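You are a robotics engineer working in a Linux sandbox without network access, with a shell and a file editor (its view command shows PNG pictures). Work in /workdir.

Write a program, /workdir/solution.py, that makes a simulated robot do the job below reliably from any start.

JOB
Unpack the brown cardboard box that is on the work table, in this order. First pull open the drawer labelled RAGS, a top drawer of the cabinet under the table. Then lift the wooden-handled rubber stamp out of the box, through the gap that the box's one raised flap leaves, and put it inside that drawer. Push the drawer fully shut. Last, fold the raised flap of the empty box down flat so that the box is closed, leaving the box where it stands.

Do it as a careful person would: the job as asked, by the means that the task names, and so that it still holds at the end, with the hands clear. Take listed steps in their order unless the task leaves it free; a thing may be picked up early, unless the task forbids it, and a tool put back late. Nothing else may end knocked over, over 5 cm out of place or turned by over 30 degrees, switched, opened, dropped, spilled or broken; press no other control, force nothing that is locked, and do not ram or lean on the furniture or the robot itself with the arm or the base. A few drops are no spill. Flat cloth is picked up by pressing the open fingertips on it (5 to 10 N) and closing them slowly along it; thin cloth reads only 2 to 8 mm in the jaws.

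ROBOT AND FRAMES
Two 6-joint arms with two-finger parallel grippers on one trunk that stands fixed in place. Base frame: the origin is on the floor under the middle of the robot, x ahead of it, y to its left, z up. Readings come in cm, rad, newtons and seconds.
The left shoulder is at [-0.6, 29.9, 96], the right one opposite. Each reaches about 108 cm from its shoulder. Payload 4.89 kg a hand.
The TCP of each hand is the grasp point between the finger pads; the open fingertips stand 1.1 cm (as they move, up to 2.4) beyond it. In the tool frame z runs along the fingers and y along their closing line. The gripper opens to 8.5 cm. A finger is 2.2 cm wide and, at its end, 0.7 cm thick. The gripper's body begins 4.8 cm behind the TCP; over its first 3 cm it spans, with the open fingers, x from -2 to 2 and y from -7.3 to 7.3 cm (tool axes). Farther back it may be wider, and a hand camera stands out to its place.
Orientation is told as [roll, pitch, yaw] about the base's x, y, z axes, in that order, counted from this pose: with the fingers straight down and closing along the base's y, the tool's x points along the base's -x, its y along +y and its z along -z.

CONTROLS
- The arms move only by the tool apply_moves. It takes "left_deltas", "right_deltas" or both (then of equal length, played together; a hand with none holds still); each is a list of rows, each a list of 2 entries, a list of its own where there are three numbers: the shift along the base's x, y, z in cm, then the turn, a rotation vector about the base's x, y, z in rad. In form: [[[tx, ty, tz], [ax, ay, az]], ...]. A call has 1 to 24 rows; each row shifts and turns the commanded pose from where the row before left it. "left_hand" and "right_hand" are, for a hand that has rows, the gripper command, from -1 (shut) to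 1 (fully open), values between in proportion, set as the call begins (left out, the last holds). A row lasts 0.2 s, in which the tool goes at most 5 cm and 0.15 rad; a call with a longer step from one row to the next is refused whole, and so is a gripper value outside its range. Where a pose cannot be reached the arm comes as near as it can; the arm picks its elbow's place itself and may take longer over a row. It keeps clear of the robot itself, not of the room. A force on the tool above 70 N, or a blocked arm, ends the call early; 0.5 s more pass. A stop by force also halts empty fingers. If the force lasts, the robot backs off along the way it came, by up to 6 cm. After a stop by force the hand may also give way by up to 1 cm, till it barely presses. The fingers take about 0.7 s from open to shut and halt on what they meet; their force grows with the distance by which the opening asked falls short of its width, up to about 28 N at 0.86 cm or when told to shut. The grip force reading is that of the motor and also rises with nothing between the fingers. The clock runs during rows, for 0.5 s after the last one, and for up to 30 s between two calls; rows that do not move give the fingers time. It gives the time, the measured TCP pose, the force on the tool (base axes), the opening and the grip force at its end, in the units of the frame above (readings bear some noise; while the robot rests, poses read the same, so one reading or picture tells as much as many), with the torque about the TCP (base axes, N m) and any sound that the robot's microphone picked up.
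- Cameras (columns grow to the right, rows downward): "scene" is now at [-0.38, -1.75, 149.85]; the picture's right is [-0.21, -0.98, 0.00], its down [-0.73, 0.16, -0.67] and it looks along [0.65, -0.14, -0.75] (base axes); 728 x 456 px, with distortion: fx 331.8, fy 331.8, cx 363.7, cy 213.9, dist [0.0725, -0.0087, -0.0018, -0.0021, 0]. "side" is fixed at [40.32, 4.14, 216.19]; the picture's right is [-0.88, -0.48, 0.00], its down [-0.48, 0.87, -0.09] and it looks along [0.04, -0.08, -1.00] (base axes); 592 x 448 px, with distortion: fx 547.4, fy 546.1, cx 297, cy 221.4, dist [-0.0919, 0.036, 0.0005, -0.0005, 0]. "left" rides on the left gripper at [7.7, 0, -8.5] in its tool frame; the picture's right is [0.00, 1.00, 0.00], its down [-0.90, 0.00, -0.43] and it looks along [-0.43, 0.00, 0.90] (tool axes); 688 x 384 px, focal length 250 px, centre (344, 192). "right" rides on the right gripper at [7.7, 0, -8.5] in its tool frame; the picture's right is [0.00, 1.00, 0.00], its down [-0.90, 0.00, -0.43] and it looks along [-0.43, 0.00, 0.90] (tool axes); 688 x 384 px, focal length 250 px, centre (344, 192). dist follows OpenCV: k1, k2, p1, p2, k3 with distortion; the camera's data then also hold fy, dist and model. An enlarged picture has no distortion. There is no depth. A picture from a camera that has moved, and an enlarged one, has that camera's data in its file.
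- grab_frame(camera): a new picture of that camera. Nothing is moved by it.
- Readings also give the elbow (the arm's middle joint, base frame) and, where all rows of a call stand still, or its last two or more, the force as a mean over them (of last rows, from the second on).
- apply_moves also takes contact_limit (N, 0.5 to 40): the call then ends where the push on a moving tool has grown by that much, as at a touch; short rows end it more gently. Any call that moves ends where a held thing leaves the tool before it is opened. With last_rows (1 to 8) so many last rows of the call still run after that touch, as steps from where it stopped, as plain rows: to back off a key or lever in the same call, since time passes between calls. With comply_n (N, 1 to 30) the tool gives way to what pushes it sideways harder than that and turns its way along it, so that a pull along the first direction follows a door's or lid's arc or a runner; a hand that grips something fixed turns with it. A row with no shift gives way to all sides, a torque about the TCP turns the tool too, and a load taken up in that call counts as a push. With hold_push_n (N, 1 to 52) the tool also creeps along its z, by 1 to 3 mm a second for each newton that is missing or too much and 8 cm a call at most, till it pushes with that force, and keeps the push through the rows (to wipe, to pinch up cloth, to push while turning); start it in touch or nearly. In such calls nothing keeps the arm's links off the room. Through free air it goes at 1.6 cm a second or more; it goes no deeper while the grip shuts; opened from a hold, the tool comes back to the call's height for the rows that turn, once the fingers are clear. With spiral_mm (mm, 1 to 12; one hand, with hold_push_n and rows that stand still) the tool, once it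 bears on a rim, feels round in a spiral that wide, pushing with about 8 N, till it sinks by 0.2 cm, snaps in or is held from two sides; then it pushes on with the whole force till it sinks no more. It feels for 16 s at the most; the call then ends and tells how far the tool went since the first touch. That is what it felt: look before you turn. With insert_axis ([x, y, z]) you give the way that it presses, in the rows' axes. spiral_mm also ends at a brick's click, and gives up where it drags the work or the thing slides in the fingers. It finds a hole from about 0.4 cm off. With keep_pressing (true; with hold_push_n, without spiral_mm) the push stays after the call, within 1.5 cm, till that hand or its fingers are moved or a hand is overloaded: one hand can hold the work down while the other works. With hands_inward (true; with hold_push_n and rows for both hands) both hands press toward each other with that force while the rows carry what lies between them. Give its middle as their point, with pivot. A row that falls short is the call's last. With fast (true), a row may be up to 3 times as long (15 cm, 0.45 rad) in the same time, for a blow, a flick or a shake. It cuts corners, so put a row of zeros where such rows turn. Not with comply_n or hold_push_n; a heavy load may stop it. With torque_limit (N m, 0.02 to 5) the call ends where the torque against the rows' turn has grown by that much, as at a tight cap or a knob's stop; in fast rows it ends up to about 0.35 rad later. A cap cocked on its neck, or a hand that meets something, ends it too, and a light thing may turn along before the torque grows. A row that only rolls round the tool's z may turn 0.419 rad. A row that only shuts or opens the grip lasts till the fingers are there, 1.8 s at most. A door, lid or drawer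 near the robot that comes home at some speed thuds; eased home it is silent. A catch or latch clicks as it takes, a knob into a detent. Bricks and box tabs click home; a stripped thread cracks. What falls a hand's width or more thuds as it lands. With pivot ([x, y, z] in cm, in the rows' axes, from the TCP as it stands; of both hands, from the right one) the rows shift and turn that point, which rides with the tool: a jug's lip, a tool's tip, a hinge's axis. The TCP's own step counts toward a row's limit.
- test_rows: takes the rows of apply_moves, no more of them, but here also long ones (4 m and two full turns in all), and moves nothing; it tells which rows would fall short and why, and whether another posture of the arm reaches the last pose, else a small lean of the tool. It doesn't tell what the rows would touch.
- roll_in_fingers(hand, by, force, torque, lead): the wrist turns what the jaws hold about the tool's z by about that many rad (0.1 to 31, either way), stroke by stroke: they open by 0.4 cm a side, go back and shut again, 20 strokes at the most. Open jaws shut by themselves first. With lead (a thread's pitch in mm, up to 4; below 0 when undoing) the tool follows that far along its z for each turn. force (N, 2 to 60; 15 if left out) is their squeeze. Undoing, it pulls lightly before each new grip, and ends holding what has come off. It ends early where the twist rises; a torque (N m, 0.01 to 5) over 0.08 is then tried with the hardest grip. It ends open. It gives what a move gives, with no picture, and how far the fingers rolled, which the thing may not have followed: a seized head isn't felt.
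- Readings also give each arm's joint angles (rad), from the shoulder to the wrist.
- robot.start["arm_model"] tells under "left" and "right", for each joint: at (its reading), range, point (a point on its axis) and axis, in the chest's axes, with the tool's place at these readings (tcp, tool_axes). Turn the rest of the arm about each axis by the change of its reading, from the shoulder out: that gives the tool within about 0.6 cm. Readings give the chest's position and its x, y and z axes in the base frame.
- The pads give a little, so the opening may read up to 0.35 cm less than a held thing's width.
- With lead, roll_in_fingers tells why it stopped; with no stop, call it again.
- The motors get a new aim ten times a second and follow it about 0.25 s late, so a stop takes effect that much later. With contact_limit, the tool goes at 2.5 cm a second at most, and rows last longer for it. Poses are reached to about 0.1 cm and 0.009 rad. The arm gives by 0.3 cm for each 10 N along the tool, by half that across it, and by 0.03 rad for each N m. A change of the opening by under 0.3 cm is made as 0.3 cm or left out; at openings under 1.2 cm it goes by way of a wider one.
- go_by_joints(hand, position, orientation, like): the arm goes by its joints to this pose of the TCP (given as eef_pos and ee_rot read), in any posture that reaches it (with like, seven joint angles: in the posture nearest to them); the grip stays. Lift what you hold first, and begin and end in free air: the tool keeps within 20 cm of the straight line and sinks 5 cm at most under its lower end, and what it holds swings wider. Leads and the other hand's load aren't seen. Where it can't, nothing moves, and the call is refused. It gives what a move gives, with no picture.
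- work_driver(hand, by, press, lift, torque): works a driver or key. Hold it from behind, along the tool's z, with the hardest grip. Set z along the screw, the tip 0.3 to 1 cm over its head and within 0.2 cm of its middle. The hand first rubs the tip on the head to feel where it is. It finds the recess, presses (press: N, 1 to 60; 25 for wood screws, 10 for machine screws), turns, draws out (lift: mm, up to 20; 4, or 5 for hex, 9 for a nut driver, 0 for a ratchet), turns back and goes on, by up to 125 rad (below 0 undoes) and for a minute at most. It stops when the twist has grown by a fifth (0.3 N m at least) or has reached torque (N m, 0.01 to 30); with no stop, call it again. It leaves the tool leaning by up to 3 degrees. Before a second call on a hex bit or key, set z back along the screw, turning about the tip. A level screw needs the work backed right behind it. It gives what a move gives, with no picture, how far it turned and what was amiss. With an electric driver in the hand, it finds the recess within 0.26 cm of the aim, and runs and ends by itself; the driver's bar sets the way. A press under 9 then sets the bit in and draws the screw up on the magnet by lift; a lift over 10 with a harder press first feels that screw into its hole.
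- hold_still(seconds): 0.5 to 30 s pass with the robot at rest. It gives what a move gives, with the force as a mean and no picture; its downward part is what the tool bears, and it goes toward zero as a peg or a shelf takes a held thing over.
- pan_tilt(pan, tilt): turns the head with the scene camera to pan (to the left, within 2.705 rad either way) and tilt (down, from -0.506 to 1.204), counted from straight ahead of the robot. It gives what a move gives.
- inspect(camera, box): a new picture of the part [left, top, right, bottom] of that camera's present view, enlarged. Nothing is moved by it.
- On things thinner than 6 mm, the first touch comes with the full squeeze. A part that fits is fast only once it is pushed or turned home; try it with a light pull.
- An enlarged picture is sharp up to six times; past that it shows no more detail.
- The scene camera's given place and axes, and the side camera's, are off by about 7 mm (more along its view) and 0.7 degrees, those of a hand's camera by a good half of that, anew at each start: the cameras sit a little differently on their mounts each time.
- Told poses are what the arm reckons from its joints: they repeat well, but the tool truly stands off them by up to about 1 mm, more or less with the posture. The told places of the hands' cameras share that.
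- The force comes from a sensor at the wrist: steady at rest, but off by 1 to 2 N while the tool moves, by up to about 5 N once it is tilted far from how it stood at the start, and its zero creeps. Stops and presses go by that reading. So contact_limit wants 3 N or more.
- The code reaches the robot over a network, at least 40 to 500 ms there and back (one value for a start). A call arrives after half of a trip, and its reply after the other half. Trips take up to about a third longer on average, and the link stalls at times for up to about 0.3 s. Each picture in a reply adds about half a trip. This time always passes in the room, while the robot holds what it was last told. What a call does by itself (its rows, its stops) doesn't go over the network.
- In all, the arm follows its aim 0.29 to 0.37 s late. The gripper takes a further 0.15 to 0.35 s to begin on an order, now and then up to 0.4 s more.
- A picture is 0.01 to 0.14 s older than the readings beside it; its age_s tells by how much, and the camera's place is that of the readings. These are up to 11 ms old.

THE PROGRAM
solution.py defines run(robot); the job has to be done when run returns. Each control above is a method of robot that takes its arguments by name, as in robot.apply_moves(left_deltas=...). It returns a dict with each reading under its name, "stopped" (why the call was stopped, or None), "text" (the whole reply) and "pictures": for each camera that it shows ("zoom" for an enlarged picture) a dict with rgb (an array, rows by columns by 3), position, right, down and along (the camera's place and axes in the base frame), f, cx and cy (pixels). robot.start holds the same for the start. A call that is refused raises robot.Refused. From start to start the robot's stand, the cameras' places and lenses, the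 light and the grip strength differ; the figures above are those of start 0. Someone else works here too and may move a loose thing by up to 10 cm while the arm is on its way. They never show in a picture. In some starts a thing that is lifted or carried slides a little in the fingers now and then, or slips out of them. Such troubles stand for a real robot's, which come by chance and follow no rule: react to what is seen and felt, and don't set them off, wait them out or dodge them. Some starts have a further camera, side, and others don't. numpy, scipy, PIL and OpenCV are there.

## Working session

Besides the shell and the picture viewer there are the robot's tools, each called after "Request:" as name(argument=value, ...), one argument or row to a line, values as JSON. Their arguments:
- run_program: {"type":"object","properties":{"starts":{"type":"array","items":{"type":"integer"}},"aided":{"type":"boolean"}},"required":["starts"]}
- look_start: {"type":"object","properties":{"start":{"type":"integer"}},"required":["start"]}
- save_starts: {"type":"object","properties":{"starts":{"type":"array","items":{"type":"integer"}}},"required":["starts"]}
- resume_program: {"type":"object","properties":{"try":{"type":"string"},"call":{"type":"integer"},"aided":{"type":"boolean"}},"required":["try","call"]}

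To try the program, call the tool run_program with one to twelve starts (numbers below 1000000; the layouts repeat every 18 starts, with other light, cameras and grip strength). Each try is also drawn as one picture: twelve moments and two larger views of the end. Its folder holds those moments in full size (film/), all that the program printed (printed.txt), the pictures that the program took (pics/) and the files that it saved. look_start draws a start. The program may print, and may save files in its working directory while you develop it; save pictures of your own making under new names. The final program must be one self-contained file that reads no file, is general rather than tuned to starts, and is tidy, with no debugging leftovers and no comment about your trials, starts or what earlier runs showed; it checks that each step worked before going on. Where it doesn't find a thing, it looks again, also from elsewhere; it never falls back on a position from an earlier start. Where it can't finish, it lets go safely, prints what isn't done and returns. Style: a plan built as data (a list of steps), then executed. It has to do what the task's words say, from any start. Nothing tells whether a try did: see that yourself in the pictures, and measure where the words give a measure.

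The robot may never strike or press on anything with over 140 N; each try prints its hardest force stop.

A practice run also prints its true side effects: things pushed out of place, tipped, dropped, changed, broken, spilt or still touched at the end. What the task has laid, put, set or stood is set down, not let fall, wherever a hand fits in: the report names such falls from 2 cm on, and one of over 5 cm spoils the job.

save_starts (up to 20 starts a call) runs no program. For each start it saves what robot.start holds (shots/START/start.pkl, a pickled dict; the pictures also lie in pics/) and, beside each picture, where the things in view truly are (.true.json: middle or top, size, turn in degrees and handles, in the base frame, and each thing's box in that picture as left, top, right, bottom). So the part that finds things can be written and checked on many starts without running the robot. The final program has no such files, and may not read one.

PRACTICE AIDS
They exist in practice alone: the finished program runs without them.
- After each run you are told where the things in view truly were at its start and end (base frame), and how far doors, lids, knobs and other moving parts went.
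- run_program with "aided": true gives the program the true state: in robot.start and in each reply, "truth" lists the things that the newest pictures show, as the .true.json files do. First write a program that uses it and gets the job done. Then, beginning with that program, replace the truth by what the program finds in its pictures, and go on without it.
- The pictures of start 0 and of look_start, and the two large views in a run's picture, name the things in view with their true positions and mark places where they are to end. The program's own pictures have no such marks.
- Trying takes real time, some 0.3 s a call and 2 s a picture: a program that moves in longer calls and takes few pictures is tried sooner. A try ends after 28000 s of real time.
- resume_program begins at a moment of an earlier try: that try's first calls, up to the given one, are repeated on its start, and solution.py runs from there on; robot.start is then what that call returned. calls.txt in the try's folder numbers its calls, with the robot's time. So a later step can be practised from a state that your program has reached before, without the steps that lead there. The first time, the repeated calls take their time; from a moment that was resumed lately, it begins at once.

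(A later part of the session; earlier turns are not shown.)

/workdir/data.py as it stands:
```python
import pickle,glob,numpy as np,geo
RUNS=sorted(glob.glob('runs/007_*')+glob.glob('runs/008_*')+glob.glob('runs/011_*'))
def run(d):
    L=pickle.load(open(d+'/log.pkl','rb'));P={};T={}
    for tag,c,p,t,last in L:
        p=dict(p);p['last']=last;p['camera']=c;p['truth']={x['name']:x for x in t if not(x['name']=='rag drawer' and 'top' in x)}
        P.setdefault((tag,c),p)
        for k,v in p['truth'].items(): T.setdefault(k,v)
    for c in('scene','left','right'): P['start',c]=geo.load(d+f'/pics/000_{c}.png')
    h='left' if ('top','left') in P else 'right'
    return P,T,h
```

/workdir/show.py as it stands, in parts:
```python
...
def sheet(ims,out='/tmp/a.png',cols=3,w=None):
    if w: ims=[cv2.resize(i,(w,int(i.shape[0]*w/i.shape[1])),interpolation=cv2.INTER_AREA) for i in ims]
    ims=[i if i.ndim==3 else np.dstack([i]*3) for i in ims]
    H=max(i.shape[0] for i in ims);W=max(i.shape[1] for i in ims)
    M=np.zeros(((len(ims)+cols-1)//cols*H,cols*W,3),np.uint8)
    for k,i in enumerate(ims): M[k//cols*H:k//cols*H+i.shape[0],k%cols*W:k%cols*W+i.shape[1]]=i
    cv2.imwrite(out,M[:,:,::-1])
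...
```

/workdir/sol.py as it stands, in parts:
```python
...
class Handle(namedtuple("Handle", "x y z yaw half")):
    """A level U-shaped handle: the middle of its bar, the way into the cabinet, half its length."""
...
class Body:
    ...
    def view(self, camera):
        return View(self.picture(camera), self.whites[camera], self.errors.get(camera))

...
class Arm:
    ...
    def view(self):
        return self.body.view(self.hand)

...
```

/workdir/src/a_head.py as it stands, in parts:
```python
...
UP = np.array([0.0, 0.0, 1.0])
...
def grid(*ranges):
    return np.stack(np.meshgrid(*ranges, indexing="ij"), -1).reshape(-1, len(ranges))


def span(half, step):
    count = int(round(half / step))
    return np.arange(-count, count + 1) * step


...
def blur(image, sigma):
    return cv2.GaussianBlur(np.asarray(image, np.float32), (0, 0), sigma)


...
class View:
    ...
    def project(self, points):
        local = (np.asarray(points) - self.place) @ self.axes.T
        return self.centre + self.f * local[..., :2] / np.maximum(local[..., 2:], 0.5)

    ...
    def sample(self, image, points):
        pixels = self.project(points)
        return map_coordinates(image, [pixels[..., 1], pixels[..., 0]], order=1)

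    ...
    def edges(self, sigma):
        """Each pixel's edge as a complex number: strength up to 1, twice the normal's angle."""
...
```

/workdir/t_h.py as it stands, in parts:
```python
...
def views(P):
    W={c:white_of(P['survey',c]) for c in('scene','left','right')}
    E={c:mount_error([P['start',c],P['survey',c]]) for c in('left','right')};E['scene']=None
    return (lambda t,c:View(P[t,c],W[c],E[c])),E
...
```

```bash
cd /workdir && cat t_h.py t_b.py t_s.py; ls runs; ls runs/011_start11 runs/011_start11/film; cat runs/011_start11/log.txt | cut -c1-260
```

```text
import data,numpy as np,sol,time
from sol import *
np.set_printoptions(precision=2,suppress=True,linewidth=200)
def views(P):
    W={c:white_of(P['survey',c]) for c in('scene','left','right')}
    E={c:mount_error([P['start',c],P['survey',c]]) for c in('left','right')};E['scene']=None
    return (lambda t,c:View(P[t,c],W[c],E[c])),E
if __name__=='__main__':
  A=[];Es=[]
  for d in data.RUNS:
    P,T,h=data.run(d);V,E=views(P);t0=time.time()
    H=np.array(T['rag drawer']['handles'][0]);head=V('survey','scene')
    C=handle_candidates(head);e=min(C,key=lambda e:np.linalg.norm(e.mean(0)-head.project(H)))
    g=range_handle(head,e,[V('survey','left'),V('survey','right')])
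    f,q=fit_handle(g,[V('h26',h),V('h13',h)])
    print(d[5:],len(C),'label %.2f'%label_match(V('label','scene'),g,'RAGS'),'coarse',g.middle-H,np.array(g[3:]),'fine',f.middle-H,np.array(f[3:]),'%.2f'%q,E[h],'%.1fs'%(time.time()-t0))
    A.append(f.middle-H);Es+=[E['left'],E['right']]
  print(np.mean(A,0),np.std(A,0),np.mean(Es,0),np.std(Es,0))
from t_h import *;from show import *
def draw(v,box):
    im=np.clip(v.rgb**.7*200,0,255).astype(np.uint8).copy()
    for a,b in box.place(box.top_edges()):
        q=v.project(line(a,b,20));[cv2.circle(im,tuple(np.round(x).astype(int)),1,(255,0,255),-1) for x in q]
    for s in box.solids(): cv2.polylines(im,[cv2.convexHull(np.round(v.project(s)).astype(np.int32))],True,(0,255,0))
    return im
def true_box(T):
    p=T['cardboard box front flap']['pivot'];return Box(*p,0,18.2,26.4,11.7,-np.radians(6))
if __name__=='__main__':
  A=[];B=[];ims=[]
  for d in data.RUNS:
    P,T,h=data.run(d);V,E=views(P);t0=time.time();tb=true_box(T)
    vs=[V('survey',c) for c in('scene','left','right')]
    b=find_box(vs,0.);t1=time.time()
    if b is None: print(d,'none');continue
    tv=[V('top',h),V('s116',h)]
    r,q=refine_box(follow_box(b,tv[:1],[1]),tv)
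    A.append(np.subtract(b,tb));B.append(np.subtract(r,tb))
    if len(ims)<9 and d[-1] in'358':ims+=[draw(vs[0],b),draw(vs[2],b),draw(tv[0],r)]
  print(np.mean(A,0),np.std(A,0));print(np.mean(B,0),np.std(B,0),np.abs(B).max(0));sheet(ims,w=600)
from t_b import *
def drawst(v,st,r=110):
    im=np.clip(v.rgb**.6*220,0,255).astype(np.uint8).copy();c=v.project(st.knob).astype(int)
    im=cv2.resize(im,None,fx=2,fy=2)
    for q in v.project(st.outline(v.place)[0]): cv2.circle(im,tuple(np.round(2*q+.5).astype(int)),1,(255,0,255),-1)
    return cv2.getRectSubPix(im,(2*r,2*r),tuple(2.*c))
def floor_spots(b,z=None): return b.place(grid(np.arange(1.5,b.flap+8,.35),span(b.gap_half+8,.35),[(.6-b.height) if z is None else z-b.z]))
if __name__=='__main__':
  A=[];ims=[]
  for d in data.RUNS:
    P,T,h=data.run(d);V,E=views(P);tb=true_box(T);t0=time.time()
    tv=[V('top',h),V('s116',h),V('s109',h)]
    sp=tb.place(grid(np.arange(1.5,tb.flap,.35),span(tb.gap_half,.35),[-10]))
    st,q=find_stamp(tv,sp,tb,slack=2,rests=('upright',))
    e=st.knob-T['rubber stamp']['handles'][0];R=tv[2].axes;tx=unit([R[1,0],R[1,1],0])*-1;ty=R[0]
    A.append([e@tx,e@ty,e[2]]);t1=time.time()
    s2,q2=find_stamp(tv,floor_spots(tb,94.6),tb,rests=('on its side','on its end'))
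    print(d[5:],h,np.array(A[-1]),'yaw %.2f q %.2f  other %.2f'%(st.yaw,q,q2),'%.1fs %.1fs'%(t1-t0,time.time()-t1),E[h])
    if len(ims)<16 and d[-1] in '0369':ims+=[drawst(v,st) for v in tv[::2]]
  print(np.mean(A,0),np.std(A,0));sheet(ims,cols=8)
002_start0
003_start0
004_start0
005_start1
005_start10
005_start11
005_start12
005_start2
005_start3
005_start4
005_start5
005_start6
005_start7
005_start8
005_start9
006_start1
006_start3
007_start1
007_start3
008_start10
008_start11
008_start12
008_start2
008_start4
008_start5
008_start6
008_start7
008_start8
008_start9
009_start10
010_start0
011_start10
011_start13
011_start14
011_start15
011_start16
011_start17
011_start18
011_start19
011_start20
011_start21
011_start22
011_start4
012_start10ls: cannot access 'runs/011_start11': No such file or directory
ls: cannot access 'runs/011_start11/film': No such file or directory
cat: runs/011_start11/log.txt: No such file or directory
```

View /workdir/start0/pics/000_scene.png

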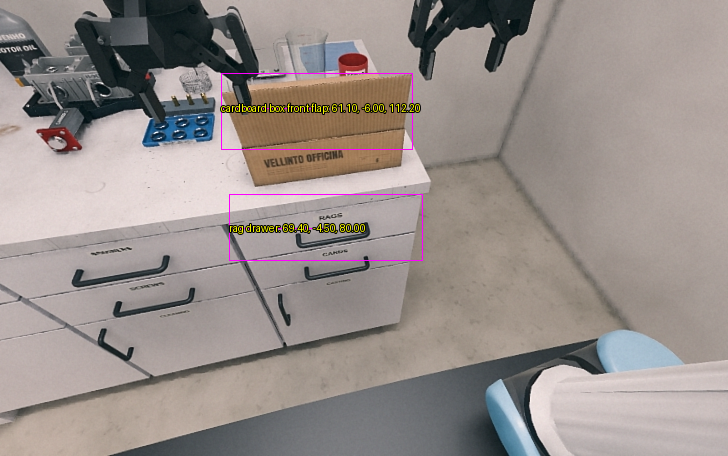

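```bash
cd /workdir && cat runs/011_start13/log.txt | cut -c1-250 | sed 's/ M \[[^]]*\]//' | head -50; python3 - <<'E'
import data,show,numpy as np
ims=[]
for d in data.RUNS:
    if '011' in d:
        P,T,h=data.run(d)
        if ('drawer',h) in P and len(ims)<8: ims+=[P['drawer',h]['rgb'],P['placed',h]['rgb']]
show.sheet(ims,cols=2,w=600)
E
```

```text
t=3.4 left want None at [30.01, 28.93, 129.99] [0.0, -0.555, -0.499] F [0.3, -0.3, 0.4] open 8.53 0.0 q [-0.663, -0.902, 0.0, 1.754, 1.093, 1.066, -1.1] STOP None []
t=3.4 right want None at [29.91, -29.09, 129.94] [-0.002, -0.553, 0.504] F [-0.3, -0.2, 0.9] open 8.53 0.0 q [-0.691, -0.908, 0.0, 1.749, 1.065, 1.061, -1.136] STOP None []
t=10.7 right want [ 28.8   -4.5  100.82] at [28.79, -4.47, 100.8] [-0.738, 0.0, 1.565] F [0.1, -0.1, 0.5] open 4.32 0.0 q [1.04, -0.108, 0.0, 2.328, 2.648, 2.192, -0.663] STOP None []
t=13.3 right want [29.5  -4.5  89.16] at [29.52, -4.51, 89.17] [-0.728, 0.0, 1.571] F [0.2, 0.5, 0.8] open 4.32 0.1 q [1.018, 0.199, 0.0, 2.456, 3.093, 2.171, -0.691] STOP None []
t=16.6 right want [42.19 -4.5  85.96] at [42.13, -4.53, 85.97] [-0.731, 0.004, 1.571] F [-0.1, -0.1, 0.3] open 4.32 0.1 q [0.761, 0.417, 0.0, 2.339, 3.332, 2.053, -0.955] STOP None []
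t=19.8 right want [46.12 -4.5  82.12] at [46.13, -4.45, 82.16] [-0.74, -0.005, 1.569] F [-0.2, -0.1, 0.8] open 4.32 0.1 q [0.698, 0.567, 0.0, 2.283, 3.461, 2.016, -1.012] STOP None []
t=22.8 right want None at [45.89, -4.48, 81.94] [-0.736, -0.005, 1.569] F [-2.8, 0.5, 1.0] open 1.36 23.4 q [0.7, 0.571, 0.0, 2.285, 3.463, 2.016, -1.009] STOP None []
t=26.7 right want [23.89 -3.48 81.94] at [24.02, -4.47, 81.96] [-0.742, -0.018, 1.585] F [3.5, -3.7, 0.9] open 1.36 24.0 q [1.155, 0.433, 0.0, 2.519, 3.33, 2.225, -0.553] STOP None []
t=29.3 right want None at [24.0, -4.47, 81.96] [-0.742, -0.021, 1.586] F [0.6, 0.1, 0.8] open 4.23 0.1 q [1.155, 0.433, 0.0, 2.52, 3.335, 2.224, -0.553] STOP None []
t=30.6 right want [21.34 -4.47 84.93] at [21.22, -4.42, 85.07] [-0.744, -0.019, 1.595] F [0.2, 0.1, 0.3] open 4.23 0.0 q [1.23, 0.291, 0.0, 2.522, 3.147, 2.248, -0.476] STOP None []
t=33.2 right want [ 23.02  -4.47 106.96] at [22.97, -4.57, 107.09] [0.0, 0.0, 1.571] F [0.2, 0.1, 0.2] open 8.53 0.0 q [0.813, -0.234, 0.0, 1.96, 1.726, 1.571, -0.757] STOP None []
t=35.3 right want [ 38.2  -4.5 112. ] at [38.35, -4.42, 111.88] [0.003, 0.003, 1.569] F [-0.4, -0.3, 0.5] open 8.53 0.0 q [0.586, -0.03, 0.0, 1.66, 1.627, 1.571, -0.983] STOP None []
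t=38.0 right want [ 40.2  -4.5 127. ] at [40.21, -4.52, 127.04] [-0.351, -0.004, 1.574] F [0.1, -0.1, 0.2] open 8.53 0.1 q [0.667, -0.103, 0.0, 1.449, 1.628, 1.782, -0.937] STOP None []
t=41.6 right want [ 64.  -2. 127.] at [63.91, -2.01, 127.01] [-0.348, -0.004, 1.571] F [-0.2, 0.1, 0.2] open 8.53 0.1 q [0.464, 0.365, 0.0, 0.923, 1.602, 1.721, -1.129] STOP None []
t=44.2 right want [ 64.  -6. 116.] at [64.06, -5.96, 115.91] [-0.002, 0.005, 2.219] F [0.2, -0.3, 0.7] open 4.73 0.1 q [0.36, 0.442, 0.0, 0.984, 1.429, 1.576, -1.859] STOP None []
t=46.3 right want [ 64.  -6. 109.] at [63.96, -6.05, 109.01] [0.0, 0.005, 2.217] F [-0.1, -0.2, 0.6] open 4.73 0.0 q [0.36, 0.429, 0.0, 1.178, 1.607, 1.576, -1.857] STOP None []
t=51.2 right want [ 64.   -6.  100.9] at [63.97, -6.03, 100.83] [0.002, -0.007, 2.217] F [0.4, -0.2, 0.5] open 4.73 0.0 q [0.356, 0.459, 0.0, 1.344, 1.799, 1.566, -1.861] STOP None []
t=53.7 right want None at [63.97, -6.03, 100.85] [0.002, -0.007, 2.217] F [0.3, -0.4, 1.1] open 3.13 23.8 q [0.356, 0.459, 0.0, 1.344, 1.799, 1.566, -1.861] STOP None []
t=61.9 right want [ 64.  -6. 114.] at [64.0, -6.04, 114.05] [0.0, 0.005, 2.217] F [0.6, 0.0, -0.4] open 3.13 23.4 q [0.36, 0.433, 0.0, 1.044, 1.478, 1.576, -1.857] STOP None []
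t=64.0 right want [ 63.   -6.  128.5] at [62.95, -6.02, 128.54] [-0.281, 0.21, 2.187] F [0.2, -0.2, -0.1] open 3.13 24.1 q [0.414, 0.288, 0.0, 0.988, 1.595, 1.712, -1.826] STOP None []
t=66.8 right want [ 42.2  -4.5 128.5] at [42.15, -4.48, 128.43] [-0.283, 0.203, 2.185] F [0.2, 0.1, -0.2] open 3.13 23.6 q [0.639, -0.065, 0.0, 1.379, 1.597, 1.772, -1.604] STOP None []
t=69.9 right want [ 38.2  -9.  102. ] at [38.2, -8.94, 102.15] [0.0, 0.0, 2.213] F [-0.2, -0.1, 0.7] open 3.07 23.7 q [0.504, -0.075, 0.0, 1.958, 1.883, 1.571, -1.71] STOP None []
   CHANGED carry rubber stamp [64.0, -6.0, 98.5] [38.3, -8.9, 99.9] -5.0 3
t=72.9 right want [38.2 -9.  85. ] at [38.19, -9.06, 84.97] [0.0, 0.0, 2.218] F [-0.2, 0.0, 0.6] open 3.07 23.8 q [0.503, 0.175, 0.0, 2.218, 2.393, 1.571, -1.717] STOP None []
t=76.5 right want [38.2 -9.  79. ] at [38.24, -9.04, 82.02] [0.002, 0.0, 2.222] F [-0.1, 0.0, 1.5] open 3.07 23.3 q [0.503, 0.243, 0.0, 2.241, 2.484, 1.571, -1.719] STOP stopped in row 14 (right hand): the force on the tool chan
t=78.9 right want None at [38.24, -9.04, 82.02] [0.002, 0.0, 2.222] F [0.0, -0.3, 0.5] open 5.13 0.0 q [0.503, 0.243, 0.0, 2.241, 2.484, 1.571, -1.719] STOP None []
t=81.2 right want [ 38.2  -9.  100. ] at [38.09, -8.99, 100.02] [-0.005, 0.002, 2.213] F [-0.1, -0.2, 0.1] open 5.13 0.0 q [0.504, -0.061, 0.0, 2.004, 1.948, 1.571, -1.709] STOP None []
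   CHANGED placed rubber stamp [38.3, -8.9, 99.9] [38.3, -8.8, 79.8] -4.0 3
t=84.2 right want [ 20.67  -4.47 105.68] at [20.74, -4.42, 105.74] [-0.731, -0.004, 1.572] F [0.2, -0.1, 0.5] open 4.23 0.0 q [1.243, -0.243, 0.0, 2.243, 2.285, 2.255, -0.429] STOP None []
t=86.6 right want [20.67 -4.47 85.68] at [20.66, -4.49, 85.59] [-0.737, 0.002, 1.571] F [0.2, -0.4, 0.8] open 4.23 0.1 q [1.25, 0.257, 0.0, 2.499, 3.033, 2.264, -0.422] STOP None []
t=89.5 right want [24.02 -4.47 81.96] at [24.04, -4.49, 81.9] [-0.726, 0.002, 1.569] F [-0.4, -0.1, 1.2] open 4.23 0.2 q [1.154, 0.415, 0.0, 2.506, 3.264, 2.225, -0.534] STOP None []
t=92.3 right want None at [24.04, -4.49, 81.91] [-0.728, 0.0, 1.567] F [0.7, 0.0, 1.2] open 1.36 24.2 q [1.154, 0.415, 0.0, 2.506, 3.266, 2.225, -0.531] STOP None []
t=96.0 right want [44.39 -4.48 81.94] at [44.25, -4.51, 81.91] [-0.728, -0.005, 1.578] F [-3.6, 0.7, 1.3] open 1.36 23.3 q [0.721, 0.555, 0.0, 2.313, 3.463, 2.018, -0.993] STOP None []
t=98.9 right want [46.89 -4.48 81.94] at [45.93, -4.5, 81.89] [-0.735, -0.004, 1.572] F [0.1, -0.4, 0.5] open 1.36 23.6 q [0.698, 0.571, 0.0, 2.286, 3.463, 2.014, -1.012] STOP stopped in row 10 (right hand): the force on the tool
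t=101.2 right want None at [45.93, -4.49, 81.89] [-0.735, 0.005, 1.571] F [-0.1, -0.2, 0.8] open 4.23 0.0 q [0.702, 0.571, 0.0, 2.283, 3.456, 2.021, -1.014] STOP None []
t=103.0 right want [38.17 -4.5  90.42] at [38.14, -4.52, 90.42] [-0.738, 0.002, 1.575] F [0.0, 0.1, 0.1] open 4.23 0.0 q [0.836, 0.25, 0.0, 2.375, 3.173, 2.093, -0.89] STOP None []
   CHANGED shut rubber stamp [38.3, -8.8, 79.8] [60.2, -8.8, 79.8] -4.0 3
t=107.0 right want [ 40.2  -4.5 117. ] at [40.26, -4.51, 117.0] [0.012, -0.874, -0.012] F [-0.2, -0.1, 0.6] open 0.0 15.2 q [0.838, -0.164, 0.0, 2.037, 2.55, 2.175, 0.625] STOP None []
t=112.2 right want [ 52.92  -6.   117.08] at [52.85, -5.99, 117.12] [-0.003, -0.873, 0.0] F [-0.8, 0.1, 1.1] open 0.0 15.1 q [0.609, -0.007, 0.0, 1.913, 2.677, 2.028, 0.422] STOP None []
t=113.7 right want [ 55.71  -6.   117.26] at [55.69, -5.98, 117.25] [-0.003, -0.873, 0.009] F [-0.9, 0.0, 0.7] open 0.0 15.1 q [0.571, 0.035, 0.0, 1.866, 2.69, 1.995, 0.386] STOP None []
t=115.5 right want [ 59.24  -6.   116.56] at [59.25, -5.95, 116.54] [0.003, -0.785, -0.005] F [-0.5, -0.1, 0.7] open 0.0 14.4 q [0.518, 0.098, 0.0, 1.763, 2.576, 1.93, 0.387] STOP None []
t=117.2 right want [ 62.44  -6.   114.86] at [62.46, -6.03, 114.92] [0.0, -0.609, -0.006] F [-0.4, -0.1, 0.7] open 0.0 14.9 q [0.459, 0.175, 0.0, 1.611, 2.344, 1.831, 0.389] STOP None []
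t=118.9 right want [ 65.03  -6.   112.32] at [65.06, -5.9, 112.35] [-0.004, -0.349, 0.006] F [0.0, -0.2, 0.6] open 0.0 15.3 q [0.401, 0.297, 0.0, 1.395, 2.014, 1.705, 0.374] STOP None []
t=120.6 right want [ 66.26  -6.   109.93] at [66.24, -6.03, 109.86] [0.004, -0.178, -0.003] F [-0.6, -0.1, 1.1] open 0.0 15.4 q [0.368, 0.389, 0.0, 1.265, 1.822, 1.632, 0.365] STOP None []
t=123.6 right want [ 66.38  -6.   107.06] at [66.31, -6.02, 108.43] [0.004, -0.178, -0.001] F [0.1, -0.1, 1.8] open 0.0 14.5 q [0.367, 0.396, 0.0, 1.295, 1.859, 1.632, 0.365] STOP stopped in row 11 (right hand): the force on the 
t=125.3 right want [ 66.38  -6.   120.06] at [66.4, -6.05, 120.01] [0.005, -0.18, -0.002] F [0.3, 0.2, 0.1] open 0.0 15.5 q [0.367, 0.407, 0.0, 0.981, 1.557, 1.632, 0.363] STOP None []
t=130.1 right want [ 30 -29 130] at [30.0, -29.06, 130.09] [-0.003, -0.546, 0.501] F [-0.6, 0.0, 0.9] open 8.53 0.0 q [-0.653, -0.897, 0.0, 1.751, 1.1, 1.077, -1.091] STOP None []
   CHANGED end cardboard box front flap [56.1, -6.0, 112.2] [63.4, -6.0, 105.7] None None
```

View /tmp/a.png

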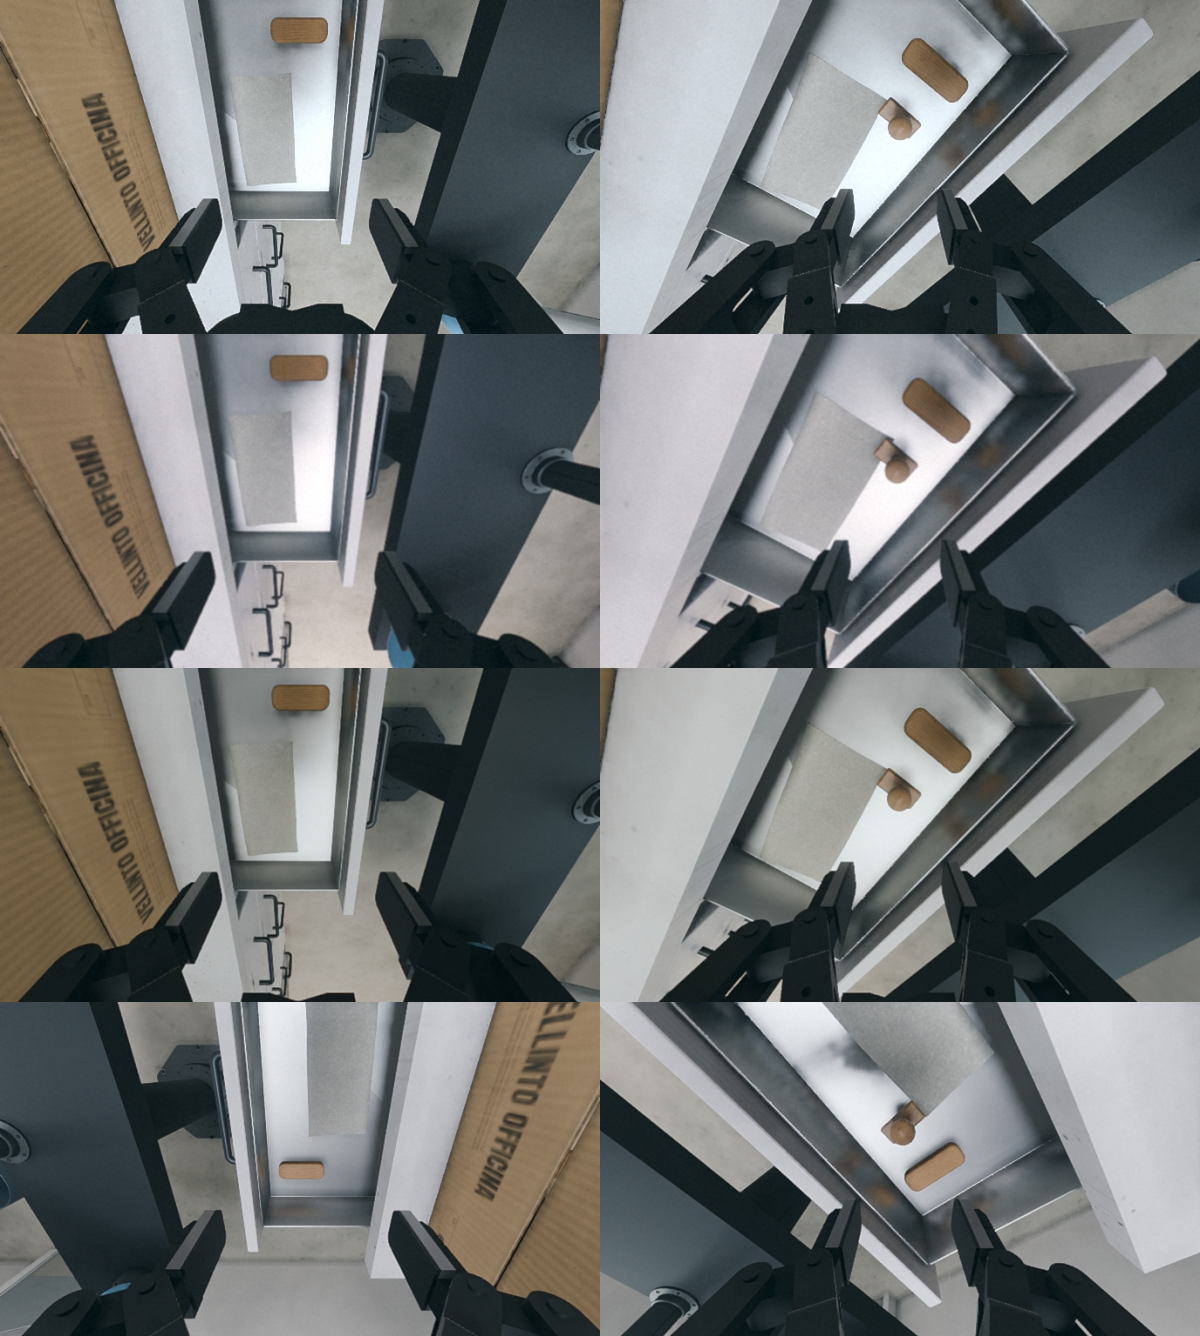

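```bash
cd /workdir && grep -h -A1 "LOST" runs/008_start4/log.txt runs/008_start10/log.txt | cut -c1-700; grep -B3 "LOST" runs/008_start4/log.txt | cut -c1-330;  grep -B3 "LOST" runs/008_start10/log.txt | cut -c1-330; cat > t_d.py <<'E'
from t_h import *;from show import *
def clutter(view):
    rgb=blur(view.rgb,1.0)
    colour=np.ptp(rgb,axis=2)/(rgb.mean(2)+0.1)
    return np.clip((colour-0.25)/0.15,0,1)+0.3*np.abs(view.edges(1.5))
ims=[]
for d in data.RUNS:
    P,T,h=data.run(d)
    if ('drawer',h) not in P: continue
    V,E=views(P);v=V('drawer',h);H=Handle(*T['rag drawer']['handles'][0],0,10)
    c=clutter(v)
    offs=span(8,.5)
    spots=H.middle+(14-22)*H.inward-6*UP+np.outer(offs,H.along)
    patch=grid(span(7,.5),span(7,.5),[0.]);patch=patch[np.linalg.norm(patch,axis=1)<=7];w=np.exp(-(patch**2).sum(1)/(2*3.**2))
    cost=v.sample(c,spots[:,None]+patch)@w/w.sum()
    print(d,offs[(cost+0.0003*offs**2).argmin()],np.round(cost[::2]*100).astype(int))
    if len(ims)<6:
        im=np.clip(c*255,0,255).astype(np.uint8);im=np.dstack([im]*3)
        for q in v.project(spots):cv2.circle(im,tuple(q.astype(int)),1,(255,0,0),-1)
        ims.append(im)
sheet(ims,w=500)
E
python3 t_d.py
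```

```text
LOST clock: 47.1
left_eef_pos: [29.96, 28.98, 130.0]
--
LOST clock: 53.8
left_eef_pos: [30.03, 28.99, 130.05]
   CHANGED grip valve seat ring [85.5, 26.6, 94.9] [91.4, 26.7, 94.9] 20.0 0
   CHANGED grip valve seat ring [91.4, 26.7, 94.9] [85.5, 32.0, 94.9] 40.0 0
t=47.1 right want [ 69.  -6. 114.] at [68.98, -6.02, 113.99] [0.0, 0.003, 2.22] F [-1.0, -0.6, -0.1] M [0.09, -0.16, 0.0] open 0.0 18.3 q [0.335, 0.56, 0.0, 0.852, 1.412, 1.574, -1.885] STOP stopped in row 6 (right hand): the held thing left the tool; the commanded pose is now the measured one []
LOST clock: 47.1
   CHANGED grip valve seat ring [90.5, 32.0, 94.9] [90.5, 26.6, 94.9] 0.0 0
   CHANGED grip valve seat ring [90.5, 26.6, 94.9] [96.4, 26.7, 94.9] 20.0 0
t=53.8 right want [ 74.  -6. 114.] at [74.01, -6.0, 113.93] [0.002, 0.002, 2.218] F [-0.2, 0.1, 0.0] M [0.0, -0.02, -0.03] open 0.0 30.5 q [0.312, 0.717, 0.0, 0.593, 1.309, 1.573, -1.906] STOP stopped in row 6 (right hand): the held thing left the tool; the commanded pose is now the measured one []
LOST clock: 53.8
runs/007_start1 0.5 [2 3 3 3 3 3 3 3 3 3 3 3 3 3 3 3 3]
runs/007_start3 -0.5 [11  7  5  3  2  2  2  2  2  2  2  2  2  2  2  2  2]
runs/008_start10 1.0 [3 3 3 3 3 3 3 3 3 3 3 3 3 3 3 3 2]
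runs/008_start11 0.0 [14  8  5  3  2  2  2  2  2  2  2  2  2  2  2  2  2]
runs/008_start12 1.0 [2 2 3 3 3 3 3 3 3 3 3 3 3 3 3 3 2]
runs/008_start2 1.0 [4 3 3 3 3 3 3 3 3 3 3 3 3 2 2 2 2]
runs/008_start4 1.0 [4 4 3 3 3 3 3 3 3 3 3 3 3 3 3 3 3]
runs/008_start5 0.5 [3 3 2 2 2 2 2 2 2 2 2 2 2 2 2 2 2]
runs/008_start6 1.0 [4 3 3 3 3 3 3 3 3 3 3 3 3 3 3 3 3]
runs/008_start7 0.0 [13  8  5  3  3  3  3  3  3  3  3  3  3  3  2  2  2]
runs/008_start8 0.5 [3 3 3 3 3 3 3 3 3 3 3 3 3 2 2 2 2]
runs/008_start9 1.0 [3 3 3 3 3 3 3 3 3 3 3 3 3 3 3 3 3]
runs/011_start10 0.5 [17 11  6  4  3  3  3  3  3  3  3  3  3  3  2  2  2]
runs/011_start13 0.0 [19 12  7  5  3  3  3  3  3  3  3  3  3  3  3  3  3]
runs/011_start14 0.5 [15  9  6  4  3  3  3  3  3  3  3  3  3  3  3  3  3]
runs/011_start15 -1.0 [13  8  5  3  2  2  2  2  2  2  2  3  3  3  3  3  3]
runs/011_start16 0.5 [15  9  5  3  3  3  3  3  3  3  3  3  3  3  3  3  3]
runs/011_start17 -0.5 [13  8  5  3  2  2  2  2  3  3  3  3  3  3  3  3  3]
runs/011_start18 0.0 [14  8  5  3  2  2  2  2  2  2  2  2  2  2  2  2  2]
runs/011_start19 0.0 [15  9  5  3  2  2  2  2  2  2  2  2  2  2  2  2  2]
runs/011_start20 0.0 [10  6  3  2  2  2  2  2  2  2  2  2  2  2  2  2  2]
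runs/011_start21 -0.5 [12  7  4  3  2  2  2  2  2  2  2  3  3  3  3  3  3]
runs/011_start22 0.5 [15  9  5  3  3  3  3  3  3  3  3  3  3  3  3  3  3]
runs/011_start4 0.5 [15  9  5  3  3  3  3  3  3  3  3  3  3  3  3  3  3]
```

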